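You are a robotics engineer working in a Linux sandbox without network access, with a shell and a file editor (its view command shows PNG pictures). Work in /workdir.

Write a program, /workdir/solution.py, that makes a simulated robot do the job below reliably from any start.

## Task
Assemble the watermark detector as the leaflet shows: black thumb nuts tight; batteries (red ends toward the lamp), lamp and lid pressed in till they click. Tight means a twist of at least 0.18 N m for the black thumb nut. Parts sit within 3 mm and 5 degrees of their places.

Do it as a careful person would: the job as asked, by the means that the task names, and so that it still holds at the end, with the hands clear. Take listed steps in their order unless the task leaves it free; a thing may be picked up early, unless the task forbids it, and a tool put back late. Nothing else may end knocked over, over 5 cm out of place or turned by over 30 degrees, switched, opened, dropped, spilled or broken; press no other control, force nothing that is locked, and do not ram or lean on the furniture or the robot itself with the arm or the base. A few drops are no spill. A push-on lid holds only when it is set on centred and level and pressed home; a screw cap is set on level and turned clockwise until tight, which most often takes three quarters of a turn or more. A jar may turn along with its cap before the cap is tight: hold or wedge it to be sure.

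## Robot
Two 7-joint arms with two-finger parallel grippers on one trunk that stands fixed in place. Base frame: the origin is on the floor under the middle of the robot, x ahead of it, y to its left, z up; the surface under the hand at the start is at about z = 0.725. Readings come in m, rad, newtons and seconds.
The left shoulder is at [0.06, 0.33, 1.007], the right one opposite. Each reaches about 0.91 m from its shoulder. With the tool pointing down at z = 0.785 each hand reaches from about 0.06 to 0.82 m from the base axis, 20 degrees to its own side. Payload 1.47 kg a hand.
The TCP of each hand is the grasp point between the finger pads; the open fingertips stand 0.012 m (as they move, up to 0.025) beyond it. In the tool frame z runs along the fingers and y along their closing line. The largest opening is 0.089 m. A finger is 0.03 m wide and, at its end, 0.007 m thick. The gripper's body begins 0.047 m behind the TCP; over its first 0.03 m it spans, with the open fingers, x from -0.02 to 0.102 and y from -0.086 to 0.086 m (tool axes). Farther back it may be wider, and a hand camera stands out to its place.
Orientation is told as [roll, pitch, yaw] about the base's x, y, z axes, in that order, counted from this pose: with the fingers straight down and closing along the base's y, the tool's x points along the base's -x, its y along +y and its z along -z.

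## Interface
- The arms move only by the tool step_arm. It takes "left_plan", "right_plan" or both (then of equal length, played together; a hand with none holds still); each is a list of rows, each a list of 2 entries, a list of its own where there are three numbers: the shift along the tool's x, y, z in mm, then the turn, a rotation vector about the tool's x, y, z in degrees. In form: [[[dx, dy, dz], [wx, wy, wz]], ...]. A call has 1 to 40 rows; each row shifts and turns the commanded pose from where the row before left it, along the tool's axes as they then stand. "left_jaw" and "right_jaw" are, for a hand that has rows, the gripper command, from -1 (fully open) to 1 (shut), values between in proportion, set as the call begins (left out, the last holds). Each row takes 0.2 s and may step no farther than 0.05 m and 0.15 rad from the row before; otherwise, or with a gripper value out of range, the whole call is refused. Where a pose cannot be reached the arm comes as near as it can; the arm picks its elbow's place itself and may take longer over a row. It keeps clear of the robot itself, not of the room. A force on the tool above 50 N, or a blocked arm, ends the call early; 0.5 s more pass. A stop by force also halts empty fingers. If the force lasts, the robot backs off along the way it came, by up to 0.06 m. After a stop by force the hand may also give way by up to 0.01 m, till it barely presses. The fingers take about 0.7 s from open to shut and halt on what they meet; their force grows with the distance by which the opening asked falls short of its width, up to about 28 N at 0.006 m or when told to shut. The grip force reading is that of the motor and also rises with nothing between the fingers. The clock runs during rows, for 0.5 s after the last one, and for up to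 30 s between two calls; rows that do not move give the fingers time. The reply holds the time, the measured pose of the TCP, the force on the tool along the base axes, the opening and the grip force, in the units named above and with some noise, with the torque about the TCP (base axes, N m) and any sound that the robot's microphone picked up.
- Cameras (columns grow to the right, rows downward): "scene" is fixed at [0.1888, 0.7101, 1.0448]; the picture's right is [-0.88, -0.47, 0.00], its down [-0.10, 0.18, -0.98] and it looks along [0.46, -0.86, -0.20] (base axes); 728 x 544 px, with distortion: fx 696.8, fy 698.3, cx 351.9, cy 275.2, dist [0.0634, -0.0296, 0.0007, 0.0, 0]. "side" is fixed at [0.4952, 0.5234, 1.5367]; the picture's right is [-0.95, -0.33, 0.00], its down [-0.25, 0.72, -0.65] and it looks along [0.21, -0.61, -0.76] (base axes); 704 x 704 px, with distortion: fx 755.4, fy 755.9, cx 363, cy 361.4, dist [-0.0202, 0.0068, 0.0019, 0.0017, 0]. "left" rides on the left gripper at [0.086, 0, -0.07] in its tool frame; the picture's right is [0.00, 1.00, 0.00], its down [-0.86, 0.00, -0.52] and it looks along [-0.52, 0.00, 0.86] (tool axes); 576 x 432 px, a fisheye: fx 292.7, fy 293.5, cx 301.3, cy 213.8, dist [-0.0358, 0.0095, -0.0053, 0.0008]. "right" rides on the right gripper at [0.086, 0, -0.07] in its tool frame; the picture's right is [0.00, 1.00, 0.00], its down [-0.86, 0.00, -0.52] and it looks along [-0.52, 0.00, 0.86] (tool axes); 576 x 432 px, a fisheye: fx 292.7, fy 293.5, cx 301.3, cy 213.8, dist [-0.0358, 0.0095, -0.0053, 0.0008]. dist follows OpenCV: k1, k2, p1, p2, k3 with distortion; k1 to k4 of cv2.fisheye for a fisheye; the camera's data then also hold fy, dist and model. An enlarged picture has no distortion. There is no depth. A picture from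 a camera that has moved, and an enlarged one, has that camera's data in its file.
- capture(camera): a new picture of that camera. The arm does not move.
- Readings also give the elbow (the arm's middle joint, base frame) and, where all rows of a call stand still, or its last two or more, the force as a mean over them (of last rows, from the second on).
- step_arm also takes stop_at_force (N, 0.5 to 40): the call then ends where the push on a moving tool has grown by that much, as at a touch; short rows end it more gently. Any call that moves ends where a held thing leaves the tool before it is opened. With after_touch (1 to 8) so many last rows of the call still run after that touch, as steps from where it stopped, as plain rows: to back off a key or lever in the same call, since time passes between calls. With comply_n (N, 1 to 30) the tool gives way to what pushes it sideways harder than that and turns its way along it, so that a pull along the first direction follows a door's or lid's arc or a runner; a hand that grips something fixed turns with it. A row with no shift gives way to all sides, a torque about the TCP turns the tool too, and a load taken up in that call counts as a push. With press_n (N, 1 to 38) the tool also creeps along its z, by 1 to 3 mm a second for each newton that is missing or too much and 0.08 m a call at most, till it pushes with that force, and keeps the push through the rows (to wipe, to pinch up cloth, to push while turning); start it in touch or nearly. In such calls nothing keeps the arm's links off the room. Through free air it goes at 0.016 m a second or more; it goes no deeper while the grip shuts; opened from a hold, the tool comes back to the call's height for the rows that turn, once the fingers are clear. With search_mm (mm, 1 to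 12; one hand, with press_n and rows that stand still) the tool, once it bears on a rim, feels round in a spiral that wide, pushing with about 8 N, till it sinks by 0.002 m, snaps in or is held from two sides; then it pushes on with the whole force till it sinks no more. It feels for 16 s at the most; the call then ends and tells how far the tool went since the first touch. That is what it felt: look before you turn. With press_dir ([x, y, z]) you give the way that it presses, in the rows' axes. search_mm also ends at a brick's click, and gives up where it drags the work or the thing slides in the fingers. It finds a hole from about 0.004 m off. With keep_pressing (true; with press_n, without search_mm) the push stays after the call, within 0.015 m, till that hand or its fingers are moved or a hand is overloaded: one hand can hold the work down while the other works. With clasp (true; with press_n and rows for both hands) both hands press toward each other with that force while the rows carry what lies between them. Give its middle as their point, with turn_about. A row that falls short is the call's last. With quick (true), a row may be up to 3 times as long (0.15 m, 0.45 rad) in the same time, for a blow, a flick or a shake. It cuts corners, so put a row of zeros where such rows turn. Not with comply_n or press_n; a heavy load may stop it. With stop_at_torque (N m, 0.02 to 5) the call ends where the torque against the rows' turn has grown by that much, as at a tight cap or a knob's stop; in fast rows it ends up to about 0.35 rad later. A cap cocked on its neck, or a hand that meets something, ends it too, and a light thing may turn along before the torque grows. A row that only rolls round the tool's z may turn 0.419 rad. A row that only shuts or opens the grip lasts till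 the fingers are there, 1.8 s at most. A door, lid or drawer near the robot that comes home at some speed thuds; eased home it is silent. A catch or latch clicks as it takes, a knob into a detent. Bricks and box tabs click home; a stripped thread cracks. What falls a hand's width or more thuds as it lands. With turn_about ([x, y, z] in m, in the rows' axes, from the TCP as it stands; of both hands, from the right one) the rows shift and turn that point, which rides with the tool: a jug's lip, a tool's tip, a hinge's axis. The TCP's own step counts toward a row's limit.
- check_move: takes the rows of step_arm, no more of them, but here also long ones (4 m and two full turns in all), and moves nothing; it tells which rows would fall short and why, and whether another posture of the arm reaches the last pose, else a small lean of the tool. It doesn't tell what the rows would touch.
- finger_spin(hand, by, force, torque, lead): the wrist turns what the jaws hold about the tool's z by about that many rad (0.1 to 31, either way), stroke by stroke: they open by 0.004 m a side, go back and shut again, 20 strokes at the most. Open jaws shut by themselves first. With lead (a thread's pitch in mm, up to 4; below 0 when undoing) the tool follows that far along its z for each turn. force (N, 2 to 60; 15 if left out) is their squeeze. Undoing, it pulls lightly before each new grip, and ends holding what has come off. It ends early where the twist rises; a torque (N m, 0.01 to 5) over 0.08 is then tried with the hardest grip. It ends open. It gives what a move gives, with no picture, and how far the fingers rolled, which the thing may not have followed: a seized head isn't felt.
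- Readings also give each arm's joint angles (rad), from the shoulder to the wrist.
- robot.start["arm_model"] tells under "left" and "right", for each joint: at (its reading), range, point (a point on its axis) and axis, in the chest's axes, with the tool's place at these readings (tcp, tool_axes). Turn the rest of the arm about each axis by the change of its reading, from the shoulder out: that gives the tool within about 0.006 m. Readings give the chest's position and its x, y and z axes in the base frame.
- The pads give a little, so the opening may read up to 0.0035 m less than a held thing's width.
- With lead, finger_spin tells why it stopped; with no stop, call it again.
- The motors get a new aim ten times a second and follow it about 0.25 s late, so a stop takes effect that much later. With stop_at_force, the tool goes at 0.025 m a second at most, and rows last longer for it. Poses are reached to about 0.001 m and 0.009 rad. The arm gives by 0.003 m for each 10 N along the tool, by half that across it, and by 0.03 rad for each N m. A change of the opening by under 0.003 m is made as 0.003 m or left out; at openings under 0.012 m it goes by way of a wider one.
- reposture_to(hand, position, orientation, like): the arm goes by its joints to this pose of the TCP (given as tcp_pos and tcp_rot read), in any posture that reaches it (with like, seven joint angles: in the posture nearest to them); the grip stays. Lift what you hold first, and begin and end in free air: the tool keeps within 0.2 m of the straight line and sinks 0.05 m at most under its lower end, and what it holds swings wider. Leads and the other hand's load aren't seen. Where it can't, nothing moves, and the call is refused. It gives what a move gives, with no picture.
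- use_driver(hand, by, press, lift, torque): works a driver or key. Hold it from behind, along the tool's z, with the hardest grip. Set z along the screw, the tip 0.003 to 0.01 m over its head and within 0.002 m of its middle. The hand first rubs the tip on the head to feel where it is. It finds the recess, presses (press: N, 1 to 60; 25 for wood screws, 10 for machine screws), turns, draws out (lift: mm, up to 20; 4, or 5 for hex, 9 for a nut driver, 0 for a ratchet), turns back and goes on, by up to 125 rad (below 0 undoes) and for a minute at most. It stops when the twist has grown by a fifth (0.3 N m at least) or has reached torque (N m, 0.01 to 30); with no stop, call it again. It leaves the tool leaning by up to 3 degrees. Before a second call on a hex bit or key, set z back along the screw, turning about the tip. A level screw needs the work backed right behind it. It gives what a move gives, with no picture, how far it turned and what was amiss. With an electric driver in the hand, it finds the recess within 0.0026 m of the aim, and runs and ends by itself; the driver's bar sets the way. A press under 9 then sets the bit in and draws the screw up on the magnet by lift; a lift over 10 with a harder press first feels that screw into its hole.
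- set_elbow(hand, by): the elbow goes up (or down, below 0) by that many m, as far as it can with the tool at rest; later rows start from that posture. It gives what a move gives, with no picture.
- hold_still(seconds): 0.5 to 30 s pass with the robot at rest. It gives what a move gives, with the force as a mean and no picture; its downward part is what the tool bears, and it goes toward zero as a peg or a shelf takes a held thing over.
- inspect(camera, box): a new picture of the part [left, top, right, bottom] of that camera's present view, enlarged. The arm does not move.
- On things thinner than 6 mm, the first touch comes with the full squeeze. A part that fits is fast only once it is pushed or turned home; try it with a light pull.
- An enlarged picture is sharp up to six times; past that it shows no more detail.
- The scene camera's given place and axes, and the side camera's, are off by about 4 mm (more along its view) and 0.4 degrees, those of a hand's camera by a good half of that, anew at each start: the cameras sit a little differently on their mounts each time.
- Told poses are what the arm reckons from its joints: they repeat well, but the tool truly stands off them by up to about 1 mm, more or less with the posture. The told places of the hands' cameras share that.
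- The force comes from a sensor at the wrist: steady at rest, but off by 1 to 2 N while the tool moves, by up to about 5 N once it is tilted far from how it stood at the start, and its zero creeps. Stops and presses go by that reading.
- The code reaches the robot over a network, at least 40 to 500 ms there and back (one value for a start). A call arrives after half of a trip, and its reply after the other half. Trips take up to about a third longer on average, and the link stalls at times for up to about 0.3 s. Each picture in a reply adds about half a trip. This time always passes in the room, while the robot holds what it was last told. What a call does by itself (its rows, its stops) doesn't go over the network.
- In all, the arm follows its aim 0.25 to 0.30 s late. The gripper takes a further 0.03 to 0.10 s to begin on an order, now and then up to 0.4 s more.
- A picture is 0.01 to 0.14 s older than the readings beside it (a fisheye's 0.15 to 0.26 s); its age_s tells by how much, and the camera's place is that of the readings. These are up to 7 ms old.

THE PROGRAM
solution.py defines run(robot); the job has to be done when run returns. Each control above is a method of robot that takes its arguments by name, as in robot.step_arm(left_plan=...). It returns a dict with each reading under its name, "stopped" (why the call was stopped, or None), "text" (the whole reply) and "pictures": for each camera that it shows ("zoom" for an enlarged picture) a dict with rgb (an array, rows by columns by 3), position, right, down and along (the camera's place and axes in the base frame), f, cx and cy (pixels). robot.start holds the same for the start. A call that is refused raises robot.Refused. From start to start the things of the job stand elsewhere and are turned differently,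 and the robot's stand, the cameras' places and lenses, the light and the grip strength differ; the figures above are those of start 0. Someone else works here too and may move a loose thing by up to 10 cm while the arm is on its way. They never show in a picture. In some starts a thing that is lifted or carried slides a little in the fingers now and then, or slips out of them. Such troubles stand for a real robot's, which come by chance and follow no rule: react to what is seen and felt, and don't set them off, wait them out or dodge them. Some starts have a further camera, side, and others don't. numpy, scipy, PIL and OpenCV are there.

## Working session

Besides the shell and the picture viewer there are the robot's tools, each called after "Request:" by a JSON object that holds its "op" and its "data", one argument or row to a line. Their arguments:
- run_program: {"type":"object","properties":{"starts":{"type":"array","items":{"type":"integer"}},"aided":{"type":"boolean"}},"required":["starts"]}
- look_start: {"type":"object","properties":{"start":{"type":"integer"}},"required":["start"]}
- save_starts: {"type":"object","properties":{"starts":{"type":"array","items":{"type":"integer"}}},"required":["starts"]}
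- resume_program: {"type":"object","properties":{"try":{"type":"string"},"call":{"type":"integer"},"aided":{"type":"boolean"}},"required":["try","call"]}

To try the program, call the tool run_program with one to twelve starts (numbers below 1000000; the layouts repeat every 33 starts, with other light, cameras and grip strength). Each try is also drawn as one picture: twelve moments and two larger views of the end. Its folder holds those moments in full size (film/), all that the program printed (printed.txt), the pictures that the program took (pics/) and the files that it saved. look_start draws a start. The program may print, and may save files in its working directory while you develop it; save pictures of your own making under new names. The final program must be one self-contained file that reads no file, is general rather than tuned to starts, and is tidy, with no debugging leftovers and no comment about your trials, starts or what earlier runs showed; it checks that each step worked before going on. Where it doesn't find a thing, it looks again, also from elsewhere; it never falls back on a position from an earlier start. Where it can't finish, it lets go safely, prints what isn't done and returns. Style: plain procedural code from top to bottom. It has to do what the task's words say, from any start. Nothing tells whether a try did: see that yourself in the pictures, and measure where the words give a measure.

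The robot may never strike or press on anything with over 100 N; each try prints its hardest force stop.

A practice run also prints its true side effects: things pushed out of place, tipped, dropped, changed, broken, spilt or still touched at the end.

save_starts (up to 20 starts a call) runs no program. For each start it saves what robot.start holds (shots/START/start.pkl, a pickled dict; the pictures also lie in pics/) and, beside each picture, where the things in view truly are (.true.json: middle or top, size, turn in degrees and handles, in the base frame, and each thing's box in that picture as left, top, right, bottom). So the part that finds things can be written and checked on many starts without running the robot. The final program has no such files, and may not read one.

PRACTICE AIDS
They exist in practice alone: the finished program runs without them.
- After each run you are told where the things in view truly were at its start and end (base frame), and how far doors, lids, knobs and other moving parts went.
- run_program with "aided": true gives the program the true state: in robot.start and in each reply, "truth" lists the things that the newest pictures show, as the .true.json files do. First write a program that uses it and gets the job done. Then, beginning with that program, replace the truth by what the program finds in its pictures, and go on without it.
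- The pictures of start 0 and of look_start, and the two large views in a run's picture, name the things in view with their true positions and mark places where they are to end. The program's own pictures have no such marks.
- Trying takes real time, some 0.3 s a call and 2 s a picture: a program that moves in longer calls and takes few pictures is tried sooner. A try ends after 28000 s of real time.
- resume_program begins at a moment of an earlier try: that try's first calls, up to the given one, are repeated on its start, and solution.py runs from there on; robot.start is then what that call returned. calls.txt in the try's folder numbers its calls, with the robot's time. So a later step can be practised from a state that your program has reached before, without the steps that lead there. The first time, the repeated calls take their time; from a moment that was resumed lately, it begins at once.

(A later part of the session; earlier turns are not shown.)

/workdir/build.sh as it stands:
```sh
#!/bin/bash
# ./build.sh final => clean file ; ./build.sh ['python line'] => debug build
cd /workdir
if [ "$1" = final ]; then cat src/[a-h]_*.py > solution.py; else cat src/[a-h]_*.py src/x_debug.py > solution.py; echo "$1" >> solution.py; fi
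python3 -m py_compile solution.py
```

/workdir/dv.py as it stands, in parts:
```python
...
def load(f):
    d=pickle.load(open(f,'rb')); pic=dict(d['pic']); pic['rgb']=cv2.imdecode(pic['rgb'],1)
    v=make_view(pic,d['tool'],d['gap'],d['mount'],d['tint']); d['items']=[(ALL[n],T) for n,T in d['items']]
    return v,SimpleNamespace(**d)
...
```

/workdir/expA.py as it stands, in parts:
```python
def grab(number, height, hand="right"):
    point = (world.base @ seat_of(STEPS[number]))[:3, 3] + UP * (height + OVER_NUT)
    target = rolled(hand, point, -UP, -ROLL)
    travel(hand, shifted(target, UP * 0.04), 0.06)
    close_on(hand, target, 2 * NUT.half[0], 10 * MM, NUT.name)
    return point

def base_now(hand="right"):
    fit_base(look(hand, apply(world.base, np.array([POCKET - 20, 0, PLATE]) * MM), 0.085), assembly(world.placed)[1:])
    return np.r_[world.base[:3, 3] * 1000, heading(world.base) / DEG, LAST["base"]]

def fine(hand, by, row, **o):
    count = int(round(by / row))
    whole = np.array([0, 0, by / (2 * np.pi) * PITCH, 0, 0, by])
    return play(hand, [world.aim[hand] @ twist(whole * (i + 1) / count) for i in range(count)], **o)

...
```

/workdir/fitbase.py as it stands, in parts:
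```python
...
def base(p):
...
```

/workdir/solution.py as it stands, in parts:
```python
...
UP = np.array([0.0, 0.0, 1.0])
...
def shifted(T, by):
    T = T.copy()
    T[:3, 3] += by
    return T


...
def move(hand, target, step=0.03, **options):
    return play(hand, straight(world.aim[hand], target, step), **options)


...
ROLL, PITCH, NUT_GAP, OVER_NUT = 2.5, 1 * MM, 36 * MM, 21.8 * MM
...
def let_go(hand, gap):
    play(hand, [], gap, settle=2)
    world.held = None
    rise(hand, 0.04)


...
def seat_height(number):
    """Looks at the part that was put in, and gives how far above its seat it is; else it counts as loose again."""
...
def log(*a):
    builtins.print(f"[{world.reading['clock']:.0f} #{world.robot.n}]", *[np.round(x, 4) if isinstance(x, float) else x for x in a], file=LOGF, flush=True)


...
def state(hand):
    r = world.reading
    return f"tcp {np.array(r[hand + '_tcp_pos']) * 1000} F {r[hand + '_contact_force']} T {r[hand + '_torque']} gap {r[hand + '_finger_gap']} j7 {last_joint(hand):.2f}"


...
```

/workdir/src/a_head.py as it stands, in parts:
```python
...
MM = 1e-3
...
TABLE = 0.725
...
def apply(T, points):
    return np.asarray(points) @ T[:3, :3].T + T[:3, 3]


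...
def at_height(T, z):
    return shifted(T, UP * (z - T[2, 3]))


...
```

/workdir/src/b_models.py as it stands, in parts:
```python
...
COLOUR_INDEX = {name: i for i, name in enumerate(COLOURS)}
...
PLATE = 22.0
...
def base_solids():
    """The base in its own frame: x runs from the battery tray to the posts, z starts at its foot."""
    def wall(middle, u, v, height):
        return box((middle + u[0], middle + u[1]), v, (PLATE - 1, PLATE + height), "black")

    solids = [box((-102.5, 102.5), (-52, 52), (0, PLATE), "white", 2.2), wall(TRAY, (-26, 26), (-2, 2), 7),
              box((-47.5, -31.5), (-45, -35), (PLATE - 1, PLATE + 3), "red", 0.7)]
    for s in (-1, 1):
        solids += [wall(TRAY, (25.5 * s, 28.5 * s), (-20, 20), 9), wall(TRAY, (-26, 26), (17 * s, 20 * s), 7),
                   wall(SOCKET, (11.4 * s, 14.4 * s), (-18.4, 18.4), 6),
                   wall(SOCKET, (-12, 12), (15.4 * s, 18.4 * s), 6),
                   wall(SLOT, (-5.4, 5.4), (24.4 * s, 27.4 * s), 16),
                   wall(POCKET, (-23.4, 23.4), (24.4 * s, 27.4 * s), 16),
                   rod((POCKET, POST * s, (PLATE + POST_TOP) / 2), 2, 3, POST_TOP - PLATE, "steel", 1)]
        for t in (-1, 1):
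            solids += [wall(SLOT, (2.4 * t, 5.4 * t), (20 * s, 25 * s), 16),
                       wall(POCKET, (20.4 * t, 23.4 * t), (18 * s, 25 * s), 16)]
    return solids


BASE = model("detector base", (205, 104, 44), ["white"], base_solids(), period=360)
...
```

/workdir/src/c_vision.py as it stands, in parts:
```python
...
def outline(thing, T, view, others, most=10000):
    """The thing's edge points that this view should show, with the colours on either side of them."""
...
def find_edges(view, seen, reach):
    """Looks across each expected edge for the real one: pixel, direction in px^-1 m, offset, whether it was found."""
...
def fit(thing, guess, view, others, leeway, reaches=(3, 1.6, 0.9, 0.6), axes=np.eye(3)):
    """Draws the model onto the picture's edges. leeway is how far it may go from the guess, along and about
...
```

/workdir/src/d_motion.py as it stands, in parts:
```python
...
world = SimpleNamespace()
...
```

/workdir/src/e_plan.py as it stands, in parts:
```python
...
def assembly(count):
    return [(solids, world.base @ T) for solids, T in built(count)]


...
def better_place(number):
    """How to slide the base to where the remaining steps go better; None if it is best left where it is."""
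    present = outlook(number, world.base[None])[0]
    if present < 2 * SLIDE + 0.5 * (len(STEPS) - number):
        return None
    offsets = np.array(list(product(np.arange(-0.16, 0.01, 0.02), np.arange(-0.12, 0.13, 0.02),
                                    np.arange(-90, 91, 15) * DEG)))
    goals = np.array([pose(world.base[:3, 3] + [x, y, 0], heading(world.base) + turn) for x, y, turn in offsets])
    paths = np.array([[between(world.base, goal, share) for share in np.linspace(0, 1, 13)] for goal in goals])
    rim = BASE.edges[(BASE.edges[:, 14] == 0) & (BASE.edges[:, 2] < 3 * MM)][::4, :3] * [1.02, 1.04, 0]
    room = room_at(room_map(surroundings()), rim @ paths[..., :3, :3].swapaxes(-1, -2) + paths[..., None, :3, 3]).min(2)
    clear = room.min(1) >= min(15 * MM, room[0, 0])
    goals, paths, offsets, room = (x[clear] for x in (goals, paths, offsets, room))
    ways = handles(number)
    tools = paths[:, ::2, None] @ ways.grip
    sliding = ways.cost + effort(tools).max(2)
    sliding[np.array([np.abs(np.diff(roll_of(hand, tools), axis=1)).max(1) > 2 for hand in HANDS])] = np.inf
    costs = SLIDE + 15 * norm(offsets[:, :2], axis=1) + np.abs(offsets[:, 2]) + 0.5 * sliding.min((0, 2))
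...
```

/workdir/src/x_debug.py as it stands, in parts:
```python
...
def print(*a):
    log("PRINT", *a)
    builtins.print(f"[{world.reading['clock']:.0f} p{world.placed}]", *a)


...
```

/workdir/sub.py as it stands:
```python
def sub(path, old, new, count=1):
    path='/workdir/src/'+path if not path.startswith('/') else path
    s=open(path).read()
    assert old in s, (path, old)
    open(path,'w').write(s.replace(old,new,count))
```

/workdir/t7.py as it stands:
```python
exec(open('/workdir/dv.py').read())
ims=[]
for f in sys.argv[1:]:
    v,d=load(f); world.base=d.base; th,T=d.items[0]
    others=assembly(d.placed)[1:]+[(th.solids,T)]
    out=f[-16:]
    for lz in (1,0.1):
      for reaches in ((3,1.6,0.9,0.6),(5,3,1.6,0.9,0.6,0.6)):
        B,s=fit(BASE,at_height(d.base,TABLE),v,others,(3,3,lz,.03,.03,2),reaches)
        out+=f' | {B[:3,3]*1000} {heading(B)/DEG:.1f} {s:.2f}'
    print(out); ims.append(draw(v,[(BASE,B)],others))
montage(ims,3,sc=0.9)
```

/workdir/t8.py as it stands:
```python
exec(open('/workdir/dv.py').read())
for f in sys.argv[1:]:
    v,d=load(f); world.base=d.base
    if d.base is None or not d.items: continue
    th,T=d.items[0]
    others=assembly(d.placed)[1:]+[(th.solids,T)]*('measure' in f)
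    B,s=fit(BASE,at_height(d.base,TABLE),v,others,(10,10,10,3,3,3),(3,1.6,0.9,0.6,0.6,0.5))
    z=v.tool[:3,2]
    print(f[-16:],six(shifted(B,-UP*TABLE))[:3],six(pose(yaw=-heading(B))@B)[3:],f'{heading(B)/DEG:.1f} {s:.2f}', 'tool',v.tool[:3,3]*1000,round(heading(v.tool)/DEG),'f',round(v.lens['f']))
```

View /tmp/m.png

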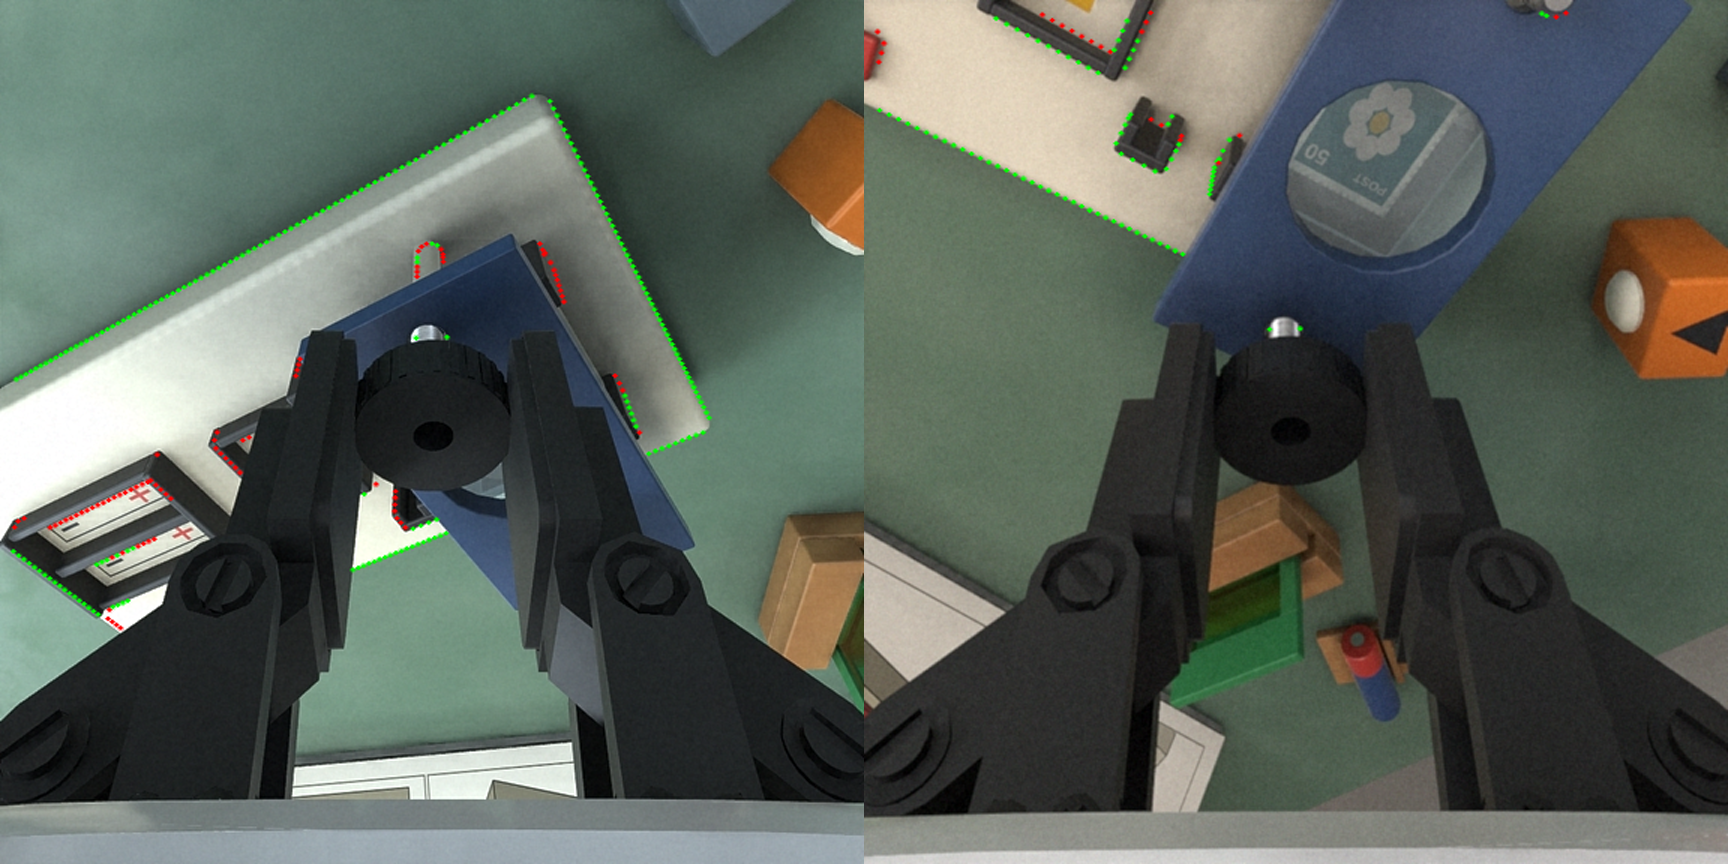

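```bash
cd /workdir && cat > t10.py <<'EOF'
exec(open('/workdir/dv.py').read())
import copy
W=copy.copy(BASE); W.edges=BASE.edges[BASE.edges[:,14]>0]
rows=[]
fs=sorted(glob.glob('runs/02[123]_start*/v*_seat.pkl')+glob.glob('runs/02[123]_start*/v*_slid.pkl')+glob.glob('runs/02[123]_start*/v*_measure.pkl'))
for f in fs:
    v,d=load(f)
    if d.base is None or not d.items: continue
    world.base=d.base; th,T=d.items[0]
    others=assembly(d.placed)[1:]+[(th.solids,T)]*('measure' in f)
    n=outline(W,d.base,v,others+[v.hand]).count
    if n<250: continue
    B,s=fit(W,at_height(d.base,TABLE),v,others,(3,3,1,.03,.03,2),(2,1.2,0.8,0.6))
    if s<0.7: continue
    seen=outline(BASE,B,v,others+[v.hand])
    _,_,off,found,px=find_edges(v,seen,1.5*MM)
    L=apply(inv(B),seen.place)*1000; out=seen.out@B[:3,:3]; al=seen.along@B[:3,:3]
    plate=(seen.inner==COLOUR_INDEX['white'])&found
    line=f"{f[5:-4]:32s} n{n} s{s:.2f} dB {(B[:3,3]-d.base[:3,3])*1000} z{B[2,3]*1000:.1f}"
    for name,m in (('topL',(L[:,2]>15)&(abs(al[:,0])>.9)),('botL',(L[:,2]<6)&(abs(al[:,0])>.9)),('topS',(L[:,2]>15)&(abs(al[:,1])>.9)),('botS',(L[:,2]<6)&(abs(al[:,1])>.9))):
        for sg in (-1,1):
            k=1 if name[-1]=='L' else 0
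            mm=m&plate&(np.sign(L[:,k])==sg)
            if mm.sum()>8:
                el=np.degrees(np.arcsin(np.median(out[mm,2])))
                rows.append((name,sg,el,np.median(off[mm])*1000,px*1000)); line+=f" {name}{sg:+d} el{el:.0f} {np.median(off[mm])*1000:+.2f}"
    print(line)
pickle.dump(rows,open('/tmp/rows.pk','wb'))
for name in ('topL','botL','topS','botS'):
  for sg in (-1,1):
    r=np.array([x[2:] for x in rows if x[0]==name and x[1]==sg])
    if len(r):
        for lo in range(-90,90,15):
            m=(r[:,0]>=lo)&(r[:,0]<lo+15)
            if m.sum(): print(name,sg,lo,m.sum(),f"{np.median(r[m,1]):+.2f} sd {r[m,1].std():.2f}")
EOF
python3 t10.py | cut -c1-200
```

```text
021_start0/v033_slid             n437 s0.93 dB [-0.01  0.09  0.57] z725.2 topL-1 el17 -0.25 topL+1 el16 -0.18 topS-1 el34 -0.25
021_start0/v038_seat             n332 s0.90 dB [0.27 0.01 0.38] z724.8 topL+1 el41 -0.19 botL-1 el-14 -0.62 topS+1 el14 -0.03
021_start0/v043_seat             n509 s0.90 dB [-0.04  0.15  0.19] z725.1 topL-1 el29 -0.15 botL+1 el-1 +0.03 botS+1 el-12 -0.60
021_start24/v032_seat            n334 s0.82 dB [ 0.28 -0.63  0.81] z725.1 topL+1 el41 -0.07 botL-1 el-14 -0.65 topS+1 el7 +0.07
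021_start24/v037_seat            n370 s0.76 dB [0.01 0.25 0.24] z724.6 topL-1 el38 +0.03 botL+1 el-12 -0.40 topS+1 el1 +0.15
022_start0/v031_slid             n437 s0.92 dB [-0.01  0.1   0.55] z725.1 topL-1 el17 -0.24 topL+1 el16 -0.18 topS-1 el34 -0.23
022_start0/v036_seat             n343 s0.92 dB [0.27 0.02 0.39] z725.1 topL+1 el41 -0.21 botL-1 el-14 -0.64 topS+1 el15 -0.04
022_start0/v041_seat             n297 s0.92 dB [ 0.09 -0.04  0.32] z725.6 topL+1 el39 -0.17 botL-1 el-13 -0.54 topS+1 el14 +0.01
022_start0/v071_measure          n285 s0.96 dB [-0.07  0.41  0.42] z725.0 topL+1 el18 -0.03 botS+1 el-11 -0.53
022_start0/v072_measure          n257 s0.96 dB [-0.07  0.4   0.36] z724.9 topL+1 el19 -0.04 botS+1 el-12 -0.55
022_start0/v075_seat             n278 s0.94 dB [-0.27  1.04  1.03] z725.5 topL-1 el13 -0.21 topL+1 el14 -0.22 topS-1 el51 -0.12 botS+1 el-13 -0.86
022_start24/v026_seat            n329 s0.85 dB [ 0.28 -0.68  0.84] z725.1 topL+1 el41 -0.05 botL-1 el-14 -0.58 topS+1 el8 +0.12
022_start24/v031_seat            n312 s0.71 dB [ 0.34 -0.37  0.54] z725.1 topL+1 el38 +0.01 botL-1 el-12 -0.58 topS+1 el1 +0.10
022_start24/v047_seat            n346 s0.71 dB [ 0.02 -0.02  0.01] z725.0 topL-1 el2 -0.04 topL+1 el24 +0.05 topS-1 el52 -0.01 botS+1 el-15 -0.76
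022_start24/v071_seat            n327 s0.75 dB [ 0.28 -0.05  0.21] z725.1 topL-1 el22 +0.12 topL+1 el4 -0.17 topS-1 el51 +0.03 botS+1 el-15 -0.92
022_start3/v032_seat             n340 s0.88 dB [ 0.37 -0.37  0.64] z725.3 topL-1 el41 -0.13 botL+1 el-14 -0.60 topS+1 el17 +0.05
022_start3/v037_seat             n308 s0.81 dB [0.04 0.05 0.03] z725.4 topL-1 el38 -0.10 botL+1 el-12 -0.50 topS+1 el22 +0.11
022_start3/v056_seat             n319 s0.79 dB [-0.55  0.2   0.56] z725.5 topL+1 el36 -0.17 botL-1 el-13 -0.33 topS-1 el49 +0.24 botS+1 el-9 -0.29
022_start3/v065_seat             n328 s0.77 dB [-0.38 -0.63  0.59] z725.8 topL-1 el32 -0.03 botL+1 el-7 -0.30 topS-1 el51 +0.08 botS+1 el-13 -0.52
022_start5/v025_seat             n339 s0.88 dB [-0.13  0.05 -0.06] z725.1 topL-1 el41 -0.08 botL+1 el-15 -0.65 topS+1 el7 +0.11
022_start5/v031_seat             n303 s0.86 dB [-0.13  0.06 -0.15] z724.8 topL-1 el39 -0.01 botL+1 el-14 -0.65 topS+1 el7 +0.14
topL -1 0 2 -0.12 sd 0.09
topL -1 15 4 -0.20 sd 0.15
topL -1 30 6 -0.06 sd 0.06
topL 1 0 2 -0.20 sd 0.03
topL 1 15 5 -0.04 sd 0.09
topL 1 30 7 -0.17 sd 0.08
botL -1 -15 7 -0.58 sd 0.10
botL 1 -15 7 -0.50 sd 0.23
topS -1 30 2 -0.24 sd 0.01
topS -1 45 5 +0.03 sd 0.12
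topS 1 0 9 +0.10 sd 0.07
topS 1 15 2 +0.08 sd 0.03
botS 1 -30 2 -0.84 sd 0.08
botS 1 -15 6 -0.54 sd 0.17
```

```bash
cd /workdir && python3 - <<'EOF'
from sub import sub
sub('b_models.py','(-52, 52), (0, PLATE), "white", 2.2)','(-52, 52), (2.7, PLATE), "white", 2.2)')
sub('e_plan.py','BASE.edges[:, 2] < 3 * MM','BASE.edges[:, 2] < 5.5 * MM')
EOF
python3 t10.py | tail -14; python3 t8.py runs/022_start0/v0{48,49,50,54,55,56,57,71,72,73}_measure.pkl | cut -c1-200;  python3 t7.py runs/022_start0/v0{48,49,50,54,55,56,57,71,72,73}_measure.pkl
```

```text
topL -1 0 2 -0.12 sd 0.09
topL -1 15 4 -0.20 sd 0.15
topL -1 30 6 -0.06 sd 0.06
topL 1 0 2 -0.20 sd 0.03
topL 1 15 5 -0.04 sd 0.09
topL 1 30 7 -0.17 sd 0.08
botL -1 -15 7 +0.01 sd 0.09
botL 1 -15 7 +0.04 sd 0.05
topS -1 30 2 -0.24 sd 0.01
topS -1 45 5 +0.03 sd 0.12
topS 1 0 9 +0.10 sd 0.07
topS 1 15 2 +0.08 sd 0.03
botS 1 -30 2 -0.14 sd 0.07
botS 1 -15 6 -0.04 sd 0.13
v048_measure.pkl [628.4  -10.71   0.6 ] [-0.   0.6  0. ] 105.2 0.84 tool [648.9  61.2 849.2] -135 f 538
v049_measure.pkl [628.31 -10.28   1.4 ] [ 0.28  0.1  -0.  ] 105.4 0.84 tool [649.1  61.3 827.8] -135 f 474
v050_measure.pkl [628.24 -10.49   1.39] [ 0.24  0.23 -0.  ] 105.3 0.82 tool [649.3  61.6 821. ] -135 f 457
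v054_measure.pkl [630.66  -8.62   0.17] [ 0.01  0.02 -0.  ] 106.1 0.89 tool [576.4  40.8 849. ] 166 f 558
v055_measure.pkl [630.35  -8.7    0.1 ] [ 0.17  0.02 -0.  ] 106.1 0.93 tool [580.2  40.9 828.5] 166 f 493
v056_measure.pkl [630.59  -8.78   0.13] [ 0.17  0.04 -0.  ] 106.1 0.93 tool [580.   41.1 820.3] 166 f 476
v057_measure.pkl [630.44  -8.67   0.31] [ 0.17  0.06 -0.  ] 106.1 0.93 tool [579.9  41.2 819.7] 166 f 475
v071_measure.pkl [634.5   -8.72  -0.14] [ 0.09  0.08 -0.  ] 104.8 0.97 tool [583.7  42.5 846.9] 75 f 551
v072_measure.pkl [634.26  -8.8   -0.21] [ 0.01  0.08 -0.  ] 104.8 0.96 tool [582.2  41.9 828. ] 75 f 497
v073_measure.pkl [634.38  -8.78   0.12] [-0.03  0.08  0.  ] 104.9 0.95 tool [582.3  41.9 820.8] 75 f 481
v048_measure.pkl | [628.46 -10.38 725.3 ] 105.5 0.86 | [628.46 -10.38 725.29] 105.5 0.86 | [628.58 -10.29 725.01] 105.5 0.93 | [628.58 -10.29 725.01] 105.5 0.93
v049_measure.pkl | [628.7  -10.15 725.6 ] 105.5 0.83 | [628.7  -10.15 725.6 ] 105.5 0.83 | [629.03 -10.09 725.01] 105.6 0.91 | [629.03 -10.09 725.01] 105.6 0.90
v050_measure.pkl | [628.61 -10.29 725.61] 105.5 0.79 | [628.62 -10.29 725.6 ] 105.5 0.79 | [628.94 -10.19 725.01] 105.5 0.82 | [628.94 -10.19 725.01] 105.5 0.83
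v054_measure.pkl | [630.66  -8.62 725.19] 106.1 0.89 | [630.66  -8.62 725.19] 106.1 0.89 | [630.7   -8.63 725.08] 106.1 0.87 | [630.7   -8.63 725.08] 106.1 0.88
v055_measure.pkl | [630.43  -8.68 725.06] 106.1 0.93 | [630.43  -8.68 725.06] 106.1 0.93 | [630.45  -8.68 725.01] 106.1 0.93 | [630.45  -8.68 725.01] 106.1 0.93
v056_measure.pkl | [630.68  -8.76 725.08] 106.1 0.94 | [630.68  -8.76 725.08] 106.1 0.94 | [630.7   -8.76 725.02] 106.1 0.94 | [630.7   -8.76 725.02] 106.1 0.94
v057_measure.pkl | [630.52  -8.64 725.25] 106.1 0.94 | [630.52  -8.64 725.25] 106.1 0.94 | [630.61  -8.62 725.05] 106.2 0.90 | [630.61  -8.62 725.05] 106.2 0.90
v071_measure.pkl | [634.53  -8.67 724.91] 104.8 0.97 | [634.53  -8.67 724.91] 104.8 0.97 | [634.53  -8.64 724.96] 104.8 0.97 | [634.53  -8.64 724.96] 104.8 0.97
v072_measure.pkl | [634.27  -8.75 724.84] 104.8 0.96 | [634.27  -8.75 724.84] 104.8 0.96 | [634.26  -8.69 724.92] 104.8 0.97 | [634.26  -8.69 724.92] 104.8 0.97
v073_measure.pkl | [634.38  -8.74 725.16] 104.8 0.96 | [634.38  -8.74 725.16] 104.8 0.96 | [634.38  -8.79 725.08] 104.8 0.96 | [634.38  -8.79 725.08] 104.8 0.96
```

```bash
cd /workdir && cat > t11.py <<'EOF'
exec(open('/workdir/dv.py').read())
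from collections import defaultdict
G=defaultdict(list)
fs=sorted(glob.glob('runs/02[123]_start*/v*_seat.pkl')+glob.glob('runs/02[123]_start*/v*_slid.pkl')+glob.glob('runs/02[123]_start*/v*_measure.pkl'))
shares=[]
for f in fs:
    v,d=load(f)
    if d.base is None or not d.items: continue
    world.base=d.base; th,T=d.items[0]
    others=assembly(d.placed)[1:]+[(th.solids,T)]*('measure' in f)
    B,s=fit(BASE,at_height(d.base,TABLE),v,others,(3,3,0.5,.03,.03,2),(2,1.2,0.8,0.6))
    shares.append(s)
    if s<0.7: continue
    seen=outline(BASE,B,v,others+[v.hand])
    _,_,off,found,px=find_edges(v,seen,1.2*MM)
    L=apply(inv(B),seen.place)*1000; out=seen.out@B[:3,:3]; al=seen.along@B[:3,:3]
    for p,o,a,x,fd in zip(L,out,al,off,found):
        if not fd: continue
        ax=np.abs(a).argmax()
        if ax==0: key=('u',['tray','sock','slot','pock'][np.digitize(p[0],[-25,16,35])],'v%.0f'%abs(p[1]),'z%.0f'%p[2], 'out' if o[1]*p[1]>0 else 'in')
        elif ax==1: key=('v','','u%.0f'%p[0],'z%.0f'%p[2],'+' if o[0]>0 else '-')
        else: continue
        G[key].append((x*1000,np.degrees(np.arcsin(o[2]))))
print(np.percentile(shares,[5,25,50,75,95]))
for k in sorted(G):
    r=np.array(G[k])
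    if len(r)>150: print(k,len(r),f'{np.median(r[:,0]):+.2f} iqr {np.subtract(*np.percentile(r[:,0],[75,25])):.2f} el {np.median(r[:,1]):.0f}')
EOF
python3 t11.py
```

```text
[0.81 0.85 0.89 0.93 0.96]
('u', 'pock', 'v24', 'z38', 'in') 708 +0.01 iqr 0.05 el 26
('u', 'pock', 'v27', 'z21', 'out') 1213 -0.33 iqr 0.14 el -23
('u', 'pock', 'v27', 'z38', 'out') 318 +0.08 iqr 0.07 el 36
('u', 'pock', 'v39', 'z66', 'out') 167 +0.27 iqr 0.31 el 54
('u', 'pock', 'v51', 'z21', 'out') 510 -0.05 iqr 0.05 el 41
('u', 'pock', 'v52', 'z20', 'out') 578 -0.02 iqr 0.05 el 5
('u', 'pock', 'v52', 'z21', 'out') 443 -0.01 iqr 0.07 el 30
('u', 'pock', 'v52', 'z4', 'out') 2673 -0.00 iqr 0.03 el -15
('u', 'pock', 'v52', 'z5', 'out') 528 -0.02 iqr 0.03 el -10
('u', 'slot', 'v27', 'z21', 'out') 318 -0.32 iqr 0.14 el -23
('u', 'slot', 'v27', 'z38', 'out') 319 +0.05 iqr 0.07 el 35
('u', 'slot', 'v51', 'z21', 'out') 154 -0.03 iqr 0.06 el 41
('u', 'slot', 'v52', 'z21', 'out') 203 -0.00 iqr 0.04 el 31
('u', 'slot', 'v52', 'z4', 'out') 729 -0.02 iqr 0.02 el -15
('u', 'sock', 'v15', 'z21', 'in') 296 -0.30 iqr 0.15 el -12
('u', 'sock', 'v15', 'z28', 'in') 935 -0.07 iqr 0.10 el 28
('u', 'sock', 'v18', 'z21', 'out') 709 -0.46 iqr 0.09 el -25
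('u', 'sock', 'v18', 'z28', 'out') 1660 -0.12 iqr 0.08 el 36
('u', 'sock', 'v51', 'z21', 'out') 1192 -0.04 iqr 0.12 el 46
('u', 'sock', 'v52', 'z20', 'out') 241 -0.03 iqr 0.05 el 14
('u', 'sock', 'v52', 'z21', 'out') 574 +0.00 iqr 0.04 el 30
('u', 'sock', 'v52', 'z4', 'out') 1330 -0.03 iqr 0.03 el -16
('u', 'sock', 'v52', 'z5', 'out') 285 +0.01 iqr 0.06 el -10
('u', 'tray', 'v17', 'z21', 'in') 333 -0.28 iqr 0.21 el -6
('u', 'tray', 'v17', 'z29', 'in') 524 -0.06 iqr 0.05 el 33
('u', 'tray', 'v2', 'z21', 'out') 205 -0.34 iqr 0.36 el -10
('u', 'tray', 'v2', 'z29', 'out') 703 -0.05 iqr 0.06 el 30
('u', 'tray', 'v20', 'z21', 'out') 304 -0.41 iqr 0.30 el -7
('u', 'tray', 'v20', 'z29', 'out') 851 +0.01 iqr 0.05 el 32
('u', 'tray', 'v45', 'z25', 'out') 215 +0.03 iqr 0.06 el 44
('u', 'tray', 'v51', 'z21', 'out') 953 +0.03 iqr 0.06 el 42
('u', 'tray', 'v52', 'z20', 'out') 559 -0.02 iqr 0.06 el 5
('u', 'tray', 'v52', 'z21', 'out') 394 +0.02 iqr 0.06 el 30
('u', 'tray', 'v52', 'z4', 'out') 486 -0.04 iqr 0.03 el -20
('u', 'tray', 'v52', 'z5', 'out') 391 +0.05 iqr 0.07 el -10
('v', '', 'u-101', 'z22', '-') 207 +0.03 iqr 0.28 el 59
('v', '', 'u-102', 'z21', '-') 202 +0.01 iqr 0.10 el 49
('v', '', 'u-102', 'z22', '-') 170 +0.04 iqr 0.06 el 54
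('v', '', 'u-13', 'z21', '+') 733 -0.44 iqr 0.19 el -26
('v', '', 'u-16', 'z28', '-') 1729 +0.01 iqr 0.07 el 30
('v', '', 'u-36', 'z31', '-') 423 -0.00 iqr 0.08 el 45
('v', '', 'u-90', 'z31', '-') 554 +0.15 iqr 0.18 el 55
('v', '', 'u10', 'z28', '-') 1359 +0.00 iqr 0.05 el 21
('v', '', 'u102', 'z20', '+') 2609 +0.02 iqr 0.05 el 14
('v', '', 'u102', 'z21', '+') 506 +0.02 iqr 0.05 el 20
('v', '', 'u102', 'z4', '+') 1253 +0.01 iqr 0.03 el -13
('v', '', 'u102', 'z5', '+') 784 +0.03 iqr 0.04 el -1
('v', '', 'u13', 'z21', '+') 1301 -0.31 iqr 0.15 el -19
('v', '', 'u13', 'z28', '+') 195 -0.02 iqr 0.04 el 13
('v', '', 'u18', 'z38', '-') 306 -0.13 iqr 0.13 el 21
('v', '', 'u26', 'z38', '-') 165 -0.03 iqr 0.06 el 16
('v', '', 'u29', 'z21', '+') 273 -0.35 iqr 0.15 el -15
('v', '', 'u39', 'z38', '-') 187 -0.12 iqr 0.11 el 12
('v', '', 'u60', 'z65', '-') 181 -0.03 iqr 0.17 el 10
('v', '', 'u65', 'z65', '+') 185 -0.04 iqr 0.22 el 6
('v', '', 'u86', 'z21', '+') 247 -0.35 iqr 0.17 el -18
('v', '', 'u86', 'z38', '+') 178 -0.04 iqr 0.12 el 12
```

```bash
cd /workdir && python3 - <<'EOF'
from sub import sub
sub('b_models.py','v, (PLATE - 1, PLATE + height), "black")','v, (PLATE, PLATE + height), "black")')
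sub('b_models.py','(PLATE - 1, PLATE + 3), "red"','(PLATE, PLATE + 3), "red"')
EOF
python3 t11.py | awk 'NR==1 || $(NF-4)>0.12 || $(NF-4)<-0.12'; python3 t8.py runs/022_start0/v0{48,49,50,54,55,56,57,71,72,73}_measure.pkl | cut -c1-200;  python3 t7.py runs/022_start0/v0{48,49,50,54,55,56,57,71,72,73}_measure.pkl
```

```text
[0.88 0.94 0.95 0.97 0.98]
('u', 'pock', 'v39', 'z66', 'out') 166 +0.25 iqr 0.29 el 53
('u', 'pock', 'v40', 'z23', 'out') 153 +0.16 iqr 0.18 el -21
('u', 'sock', 'v18', 'z28', 'out') 1658 -0.13 iqr 0.09 el 36
('u', 'tray', 'v17', 'z22', 'in') 793 -0.16 iqr 0.17 el -33
('u', 'tray', 'v35', 'z22', 'in') 200 -0.49 iqr 0.10 el -41
('v', '', 'u-32', 'z22', '+') 190 -0.40 iqr 0.06 el -33
('v', '', 'u-90', 'z31', '-') 553 +0.13 iqr 0.16 el 55
('v', '', 'u18', 'z38', '-') 306 -0.13 iqr 0.12 el 21
v048_measure.pkl [628.47 -10.61   0.41] [-0.02  0.49  0.  ] 105.2 0.96 tool [648.9  61.2 849.2] -135 f 538
v049_measure.pkl [628.21 -10.38   1.65] [ 0.36  0.29 -0.  ] 105.3 0.95 tool [649.1  61.3 827.8] -135 f 474
v050_measure.pkl [628.26 -10.52   1.39] [ 0.24  0.3  -0.  ] 105.3 0.94 tool [649.3  61.6 821. ] -135 f 457
v054_measure.pkl [630.69  -8.61   0.19] [-0.14  0.02  0.  ] 106.1 0.94 tool [576.4  40.8 849. ] 166 f 558
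v055_measure.pkl [630.37  -8.71   0.1 ] [ 0.07  0.08 -0.  ] 106.1 0.95 tool [580.2  40.9 828.5] 166 f 493
v056_measure.pkl [630.63  -8.78   0.09] [ 0.07  0.07 -0.  ] 106.1 0.95 tool [580.   41.1 820.3] 166 f 476
v057_measure.pkl [630.46  -8.66   0.28] [ 0.08  0.09 -0.  ] 106.1 0.95 tool [579.9  41.2 819.7] 166 f 475
v071_measure.pkl [634.49  -8.72  -0.19] [ 0.08  0.07 -0.  ] 104.9 0.94 tool [583.7  42.5 846.9] 75 f 551
v072_measure.pkl [634.26  -8.79  -0.24] [-0.01  0.07  0.  ] 104.9 0.98 tool [582.2  41.9 828. ] 75 f 497
v073_measure.pkl [634.39  -8.77   0.08] [-0.08  0.06  0.  ] 104.9 0.97 tool [582.3  41.9 820.8] 75 f 481
v048_measure.pkl | [628.5  -10.36 725.21] 105.5 0.95 | [628.52 -10.35 725.18] 105.5 0.95 | [628.59 -10.29 725.  ] 105.5 0.96 | [628.59 -10.29 725.  ] 105.5 0.96
v049_measure.pkl | [628.84 -10.15 725.38] 105.5 0.93 | [628.83 -10.16 725.4 ] 105.5 0.92 | [629.03 -10.12 725.01] 105.6 0.93 | [629.03 -10.12 725.01] 105.6 0.93
v050_measure.pkl | [628.72 -10.3  725.44] 105.5 0.93 | [628.72 -10.3  725.44] 105.5 0.93 | [628.96 -10.24 725.01] 105.5 0.92 | [628.95 -10.23 725.01] 105.5 0.92
v054_measure.pkl | [630.63  -8.63 725.21] 106.1 0.94 | [630.63  -8.63 725.21] 106.1 0.94 | [630.68  -8.65 725.11] 106.1 0.94 | [630.68  -8.64 725.11] 106.1 0.94
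v055_measure.pkl | [630.4   -8.69 725.11] 106.1 0.96 | [630.4   -8.69 725.11] 106.1 0.96 | [630.43  -8.7  725.05] 106.1 0.96 | [630.43  -8.7  725.05] 106.1 0.96
v056_measure.pkl | [630.65  -8.77 725.1 ] 106.1 0.96 | [630.65  -8.77 725.1 ] 106.1 0.96 | [630.68  -8.77 725.05] 106.1 0.96 | [630.68  -8.77 725.05] 106.1 0.96
v057_measure.pkl | [630.49  -8.65 725.29] 106.1 0.95 | [630.49  -8.65 725.29] 106.1 0.95 | [630.58  -8.66 725.14] 106.1 0.95 | [630.58  -8.66 725.14] 106.1 0.95
v071_measure.pkl | [634.52  -8.67 724.87] 104.9 0.93 | [634.52  -8.67 724.87] 104.9 0.93 | [634.51  -8.63 724.93] 104.8 0.94 | [634.51  -8.63 724.93] 104.8 0.94
v072_measure.pkl | [634.26  -8.74 724.81] 104.8 0.98 | [634.26  -8.74 724.81] 104.8 0.98 | [634.25  -8.68 724.9 ] 104.8 0.98 | [634.25  -8.68 724.9 ] 104.8 0.98
v073_measure.pkl | [634.37  -8.75 725.12] 104.8 0.97 | [634.37  -8.75 725.12] 104.8 0.97 | [634.37  -8.78 725.07] 104.9 0.97 | [634.37  -8.78 725.07] 104.9 0.97
```

```bash
cd /workdir && python3 - <<'EOF'
s=open('expA.py').read()
s=s[:s.index('    try:')]+'''    try:
        for number in (4, 3):
          for stop in (0.28, 0.33, 0.38, 0.45):
            point = grab(number, 0)
            log("NUT", number, base_now(), world.reading["right_gripper_force"])
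            move(hand, shifted(world.aim[hand], -UP * 3 * MM), settle=2)
            log("   bearing", state(hand))
            done = fine(hand, 0.5, 0.1, stop_at_torque=stop)
            log("   base", base_now())
            move(hand, at_height(world.aim[hand], point[2]))
            let_go(hand, NUT_GAP)
        log(seat_height(3), seat_height(4))
    except Exception:
        print(traceback.format_exc()[-900:])
'''
open('expB.py','w').write(s)
EOF
./build.sh && cat expB.py >> solution.py; tail -3 runs/023_start5/calls.txt | cut -c1-200
```

```text
370 590.4 s inspect
371 592.7 s step_arm
372 592.9 s inspect
```

Request:
{"op": "resume_program", "data": {
  "try": "023_start5",
  "call": 372
}}

```text
start 5: the program ran to its end; ended at 722 s after 102 calls; force stops 0; side effects: none; picture: runs/024_start5/film.png
truly, at the start (base frame, m): detector base middle [0.475, 0.005, 0.758], turned -81.0 degrees; stamp plate middle [0.415, -0.196, 0.729], turned -87.0 degrees; clear acrylic block middle [0.542, -0.16, 0.735], turned -69.0 degrees; blue clamp frame middle [0.644, -0.098, 0.74], turned -109.0 degrees; green filter slide middle [0.645, 0.147, 0.756], turned -60.0 degrees; black thumb nut middle [0.678, -0.184, 0.731], turned 109.0 degrees; black thumb nut middle [0.57, -0.27, 0.731], turned 8.0 degrees; orange lamp plug middle [0.397, 0.185, 0.741], turned -95.0 degrees; battery middle [0.543, 0.323, 0.736], turned -86.0 degrees; battery middle [0.595, 0.327, 0.736], turned -86.0 degrees; grey battery lid middle [0.627, 0.022, 0.734], turned -21.0 degrees; battery rest middle [0.568, 0.325, 0.729], turned -86.0 degrees; filter holder middle [0.645, 0.147, 0.735], turned 30.0 degrees; orange index tab middle [0.42, -0.405,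 0.738], turned -99.0 degrees; purple index tab middle [0.495, -0.405, 0.738], turned -81.0 degrees; blue index tab middle [0.57, -0.405, 0.738], turned -98.0 degrees
truly, at the end (base frame, m): detector base middle [0.471, 0.005, 0.758], turned -83.0 degrees; stamp plate middle [0.478, -0.057, 0.751], turned -83.0 degrees; clear acrylic block middle [0.478, -0.057, 0.765], turned -84.0 degrees; blue clamp frame middle [0.478, -0.057, 0.778], turned 97.0 degrees; green filter slide middle [0.645, 0.147, 0.756], turned -60.0 degrees; black thumb nut middle [0.515, -0.053, 0.787], turned 101.0 degrees; black thumb nut middle [0.441, -0.062, 0.787], turned -76.0 degrees; orange lamp plug middle [0.397, 0.185, 0.741], turned -95.0 degrees; battery middle [0.543, 0.323, 0.736], turned -86.0 degrees; battery middle [0.595, 0.327, 0.736], turned -86.0 degrees; grey battery lid middle [0.627, 0.022, 0.734], turned -21.0 degrees; frame rest middle [0.644, -0.098, 0.731], turned -109.0 degrees; filter holder middle [0.645, 0.147, 0.735], turned 30.0 degrees; leaflet middle [0.825, 0.037, 0.858], turned -91.0 degrees; battery rest middle [0.568, 0.325, 0.729], turned -86.0 degrees; purple index tab middle [0.495, -0.405, 0.738], turned -81.0 degrees
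```

```bash
cd /workdir && cut -c1-200 runs/024_start5/log.txt
```

```text
[600 #268]   closed tcp [521.3 -51.8 809.6] F [0.2, -2.9, 0.5] T [-0.18, 0.05, 0.06] gap 0.026 j7 -2.34
[600 #269] NUT 4 [474.19   4.55 724.98 -81.17   0.97] 27.5
[601 #270]    bearing tcp [521.4 -51.7 809.5] F [-3.1, -5.3, 6.8] T [-0.11, 0.04, 0.06] gap 0.0256 j7 -2.34
[602 #271]     play right 5 {'stop_at_torque': 0.28} tcp [521.7 -51.6 809.4] F [-0.6, -1.9, 0.8] T [0.03, 0.01, -0.07] gap 0.026 j7 -2.31 ['stopped in row 2 (right hand): the torque grew by the amount
[602 #272]    base [474.31   4.68 725.06 -81.17   0.96]
[613 #280]   closed tcp [520.7 -51.4 810.1] F [0.8, -0.1, 0.5] T [-0.02, -0.03, 0.09] gap 0.0256 j7 -2.33
[613 #281] NUT 4 [474.27   4.39 725.24 -81.22   0.97] 28.3
[615 #282]    bearing tcp [520.6 -51.4 810.1] F [-1.2, -1.5, 4.7] T [0.03, 0.08, 0.07] gap 0.0256 j7 -2.33
[617 #283]     play right 5 {'stop_at_torque': 0.33} tcp [520.9 -51.9 808.8] F [0.3, -1.7, 3.1] T [-0.08, 0.04, 0.29] gap 0.0256 j7 -1.89 []
[617 #284]    base [474.35   4.84 724.87 -81.49   0.95]
[629 #292]   closed tcp [520.6 -51.7 809.8] F [-0.9, -1.6, 1.2] T [-0.03, -0.01, 0.01] gap 0.0256 j7 -2.34
[629 #293] NUT 4 [474.11   4.45 725.03 -81.44   0.97] 28.0
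[630 #294]    bearing tcp [520.6 -51.7 809.7] F [-1.9, -2.5, 5.7] T [-0.14, 0.07, 0.13] gap 0.0256 j7 -2.34
[633 #295]     play right 5 {'stop_at_torque': 0.38} tcp [521.1 -52.4 808.5] F [-0.9, -2.8, 3.8] T [-0.05, 0.09, 0.26] gap 0.0256 j7 -1.88 []
[633 #296]    base [474.02   4.49 724.91 -81.52   0.96]
[645 #304]   closed tcp [520.4 -51.8 809.7] F [0.8, -0.9, 0.4] T [0.16, -0.02, 0.03] gap 0.0256 j7 -2.37
[645 #305] NUT 4 [474.02   4.59 725.21 -81.63   0.97] 27.5
[646 #306]    bearing tcp [520.4 -51.8 809.6] F [-1.9, -1.8, 5.6] T [-0.26, 0.08, 0.04] gap 0.0256 j7 -2.37
[649 #307]     play right 5 {'stop_at_torque': 0.45} tcp [519.9 -51.8 808.6] F [-0.5, -2.8, 3.4] T [0.05, 0.0, 0.2] gap 0.0256 j7 -1.91 []
[649 #308]    base [473.99   4.62 725.07 -81.68   0.93]
[661 #316]   closed tcp [446.3 -62.2 809.3] F [-1.1, -0.8, 2.1] T [0.0, 0.04, 0.02] gap 0.0256 j7 -2.39
[661 #317] NUT 3 [473.9    4.57 724.97 -81.82   0.97] 27.5
[662 #318]    bearing tcp [446.3 -62.1 809.3] F [-3.3, -2.6, 7.9] T [0.02, 0.12, 0.03] gap 0.0256 j7 -2.39
[663 #319]     play right 5 {'stop_at_torque': 0.28} tcp [447.3 -62.3 809. ] F [0.1, -0.3, 0.7] T [0.06, -0.02, -0.07] gap 0.026 j7 -2.33 ['stopped in row 2 (right hand): the torque grew by the amount
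[663 #320]    base [474.04   4.53 725.1  -81.81   0.97]
[675 #329]   closed tcp [446.  -62.5 810. ] F [-0.4, -1.4, 1.3] T [0.0, -0.01, 0.01] gap 0.0256 j7 -2.38
[675 #330] NUT 3 [473.75   4.45 725.13 -81.86   0.98] 27.7
[677 #331]    bearing tcp [446.  -62.5 810. ] F [-2.3, -1.8, 6.5] T [-0.03, 0.07, 0.0] gap 0.0256 j7 -2.39
[679 #332]     play right 5 {'stop_at_torque': 0.33} tcp [447.2 -63.  808.4] F [-1.1, -3.8, 5.0] T [-0.02, -0.01, 0.25] gap 0.0256 j7 -1.91 []
[679 #333]    base [473.86   4.32 724.92 -81.9    0.95]
[691 #341]   closed tcp [446.2 -62.4 809.2] F [0.5, 0.8, 0.4] T [0.0, -0.03, -0.02] gap 0.0256 j7 -2.40
[691 #342] NUT 3 [473.16   4.41 724.92 -82.1    0.97] 27.9
[693 #343]    bearing tcp [446.3 -62.4 809.2] F [-2.0, -1.2, 6.2] T [-0.06, 0.12, 0.06] gap 0.0256 j7 -2.40
[695 #344]     play right 5 {'stop_at_torque': 0.38} tcp [447.2 -63.7 807.9] F [-0.7, -2.0, 3.9] T [0.05, -0.05, 0.24] gap 0.0256 j7 -1.93 []
[695 #345]    base [473.21   4.3  725.16 -82.15   0.94]
[710 #354]   closed tcp [444.9 -62.3 809.7] F [-0.3, 2.1, 0.9] T [0.0, 0.0, 0.04] gap 0.0256 j7 -2.41
[710 #355] NUT 3 [471.79   4.49 725.13 -82.4    0.97] 28.2
[711 #356]    bearing tcp [444.9 -62.4 809.7] F [-2.3, -0.5, 6.8] T [0.14, 0.08, 0.04] gap 0.0256 j7 -2.41
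[713 #357]     play right 5 {'stop_at_torque': 0.45} tcp [446.2 -63.9 808.2] F [-0.3, -1.2, 4.1] T [0.07, 0.01, 0.21] gap 0.0256 j7 -1.94 []
[713 #358]    base [471.85   4.68 725.13 -82.4    0.95]
[720 #363]   seat_height 0.0307 v001_seat black thumb nut [0.78 0.78 0.78 0.15] at [441.16 -62.02 787.3 ] -83 base 0.89
[722 #365]   seat_height -0.103 v002_seat black thumb nut [0.73 0.72 0.72 0.18] at [514.75 -53.01 787.52] -83 base 0.9
[722 #365] 0.0 -0.0001
```

```bash
cd /workdir && grep -n -B12 -A6 "did not get" runs/022_start24/log.txt | cut -c1-250; grep -h "Trying" runs/022_*/log.txt | cut -c1-140
```

```text
110-[397 #216]     play left 1 {'stop_at_torque': 0.3} tcp [532.   65.1 810.5] F [-0.1, 0.4, 2.5] T [-0.24, -0.02, 0.02] gap 0.0264 j7 2.47 []
111-[406 #222]     play left 4 {'stop_at_torque': 0.3} tcp [532.3  65.3 810.4] F [-0.5, 0.8, 4.7] T [0.02, 0.12, 0.03] gap 0.0256 j7 -0.84 []
112-[411 #225]   screwed (3, np.float64(0.006545417491914285), 5, False) (31.41592653589793, 0.03)
113-[412 #227]   seat_height 1.4747 v047_seat black thumb nut [0.56 0.6  0.6  0.19] at [532.58  65.4  788.94] 20 base 0.74
114-[412 #227] STEP 4 black thumb nut
115-[412 #227] CHECKPOINT 4 call 227
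116-[412 #227]   way ('right', np.float64(0.82), 'w', 26, 'grip', array([  0.  ,   0.  ,  21.35, 155.9 ,  90.01,   0.  ]), 'part', array([ 573.72, -141.42,  731.5 ]), 'goal', None)
117-[412 #227]   calibrated  right ['right', 'left'] [ 1.41 -0.72  1.12  0.26  0.11  0.05]
118-[425 #230]   sight  v048_sight black thumb nut [0.09 0.72 0.3 ] at [ 577.33 -145.07  735.21] -0 base None
119-[432 #234]   closed tcp [ 575.7 -146.9  753.6] F [-0.2, 0.3, 0.2] T [-0.02, -0.02, 0.01] gap 0.0264 j7 -0.07
120-[439 #236]     play right 27 {} tcp [519.5  87.3 877.2] F [-0.6, 0.6, -0.1] T [-0.09, -0.08, -0.01] gap 0.026 j7 -1.32 ['right hand out of reach, approached as far as the arm can: row 23 (row 23: joint 1 at its end (1 is at the sho']
121-[441 #237]     play right 6 {} tcp [519.5  86.9 876.8] F [-0.3, 0.2, -0.3] T [-0.03, -0.05, 0.0] gap 0.026 j7 -1.32 ['right hand out of reach, approached as far as the arm can: row 2 (row 2: joint 1 at its end (1 is at the shoul']
122:[441 #237] PRINT Trying again: the right hand did not get where it was sent
123-[450 #240]     play right 12 {'stop_at_force': 4} tcp [480.1 -49.1 753. ] F [0.0, 0.2, 0.4] T [-0.02, -0.02, 0.01] gap 0.0256 j7 0.34 ['stopped in row 11 (right hand): the force on the tool changed by as much as was asked; the commanded pose now 
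124-[450 #240]   lowered True (0.035, 4, 0.003) tcp [480.1 -49.1 753. ] F [0.0, 0.2, 0.4] T [-0.02, -0.02, 0.01] gap 0.0256 j7 0.34 [ -87.8  -164.23  -56.54    0.19    0.01 -109.62]
125-[453 #242] STEP 4 black thumb nut
126-[453 #242]   way ('left', np.float64(0.6), 'w', 26, 'grip', array([  -0.  ,   -0.  ,   21.36, -127.28,  127.28,    0.  ]), 'part', array([480.1 , -49.09, 731.5 ]), 'goal', None)
127-[453 #242]   calibrated  left ['right', 'left'] [-0.14  0.99 -4.54  0.08  0.04  0.03]
128-[467 #245]   sight  v049_sight black thumb nut [0.54 0.89 0.52] at [480.38 -49.42 734.41] 0 base None
[502 #351] PRINT Trying again: the black thumb nut does not go into its seat
[804 #539] PRINT Trying again: the nut does not get tight
[809 #543] PRINT Trying again: the base is not where it was
[988 #651] PRINT Trying again: the nut does not get tight
[441 #237] PRINT Trying again: the right hand did not get where it was sent
[789 #445] PRINT Trying again: the nut does not get tight
[795 #449] PRINT Trying again: the base is not where it was
[969 #545] PRINT Trying again: the nut does not get tight
[795 #474] PRINT Trying again: the nut does not get tight
[801 #478] PRINT Trying again: the base is not where it was
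[1020 #600] PRINT Trying again: the nut does not get tight
[1026 #604] PRINT Trying again: the base is not where it was
[562 #341] PRINT Trying again: the nut does not get tight
[566 #345] PRINT Trying again: the base is not where it was
[708 #420] PRINT Trying again: the base is not where it was
[869 #513] PRINT Trying again: the nut does not get tight
```

```bash
cd /workdir && python3 - <<'EOF'
import pickle,numpy as np
s=pickle.load(open('shots/24/start.pkl','rb'))
for h in ('left','right'):
    m=s['arm_model'][h]
    print(h,type(m), m.keys() if isinstance(m,dict) else '')
    for j in (m['joints'] if 'joints' in m else m): print('  ',j)
EOF
grep -h "out of reach\|at its end" runs/0*/log.txt runs/0*/printed.txt 2>/dev/null | cut -c1-260 | sort | uniq | head -20
```

```text
left <class 'dict'> dict_keys(['at', 'range', 'point', 'axis', 'slides', 'tcp', 'tool_axes'])
   at
   range
   point
   axis
   slides
   tcp
   tool_axes
right <class 'dict'> dict_keys(['at', 'range', 'point', 'axis', 'slides', 'tcp', 'tool_axes'])
   at
   range
   point
   axis
   slides
   tcp
   tool_axes
[439 #236]     play right 27 {} tcp [519.5  87.3 877.2] F [-0.6, 0.6, -0.1] T [-0.09, -0.08, -0.01] gap 0.026 j7 -1.32 ['right hand out of reach, approached as far as the arm can: row 23 (row 23: joint 1 at its end (1 is at the sho']
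[441 #237]     play right 6 {} tcp [519.5  86.9 876.8] F [-0.3, 0.2, -0.3] T [-0.03, -0.05, 0.0] gap 0.026 j7 -1.32 ['right hand out of reach, approached as far as the arm can: row 2 (row 2: joint 1 at its end (1 is at the shoul']
{'stopped': None, 'text': 'right hand would fall short: row 1 (row 1: joint 7 at its end (1 is at the shoulder); short by 0.0 m and 1.1 rad; another posture of the arm reaches the last pose)', 'right hand would fall short': 'row 1 (row 1: joint 7 at its end (1
```

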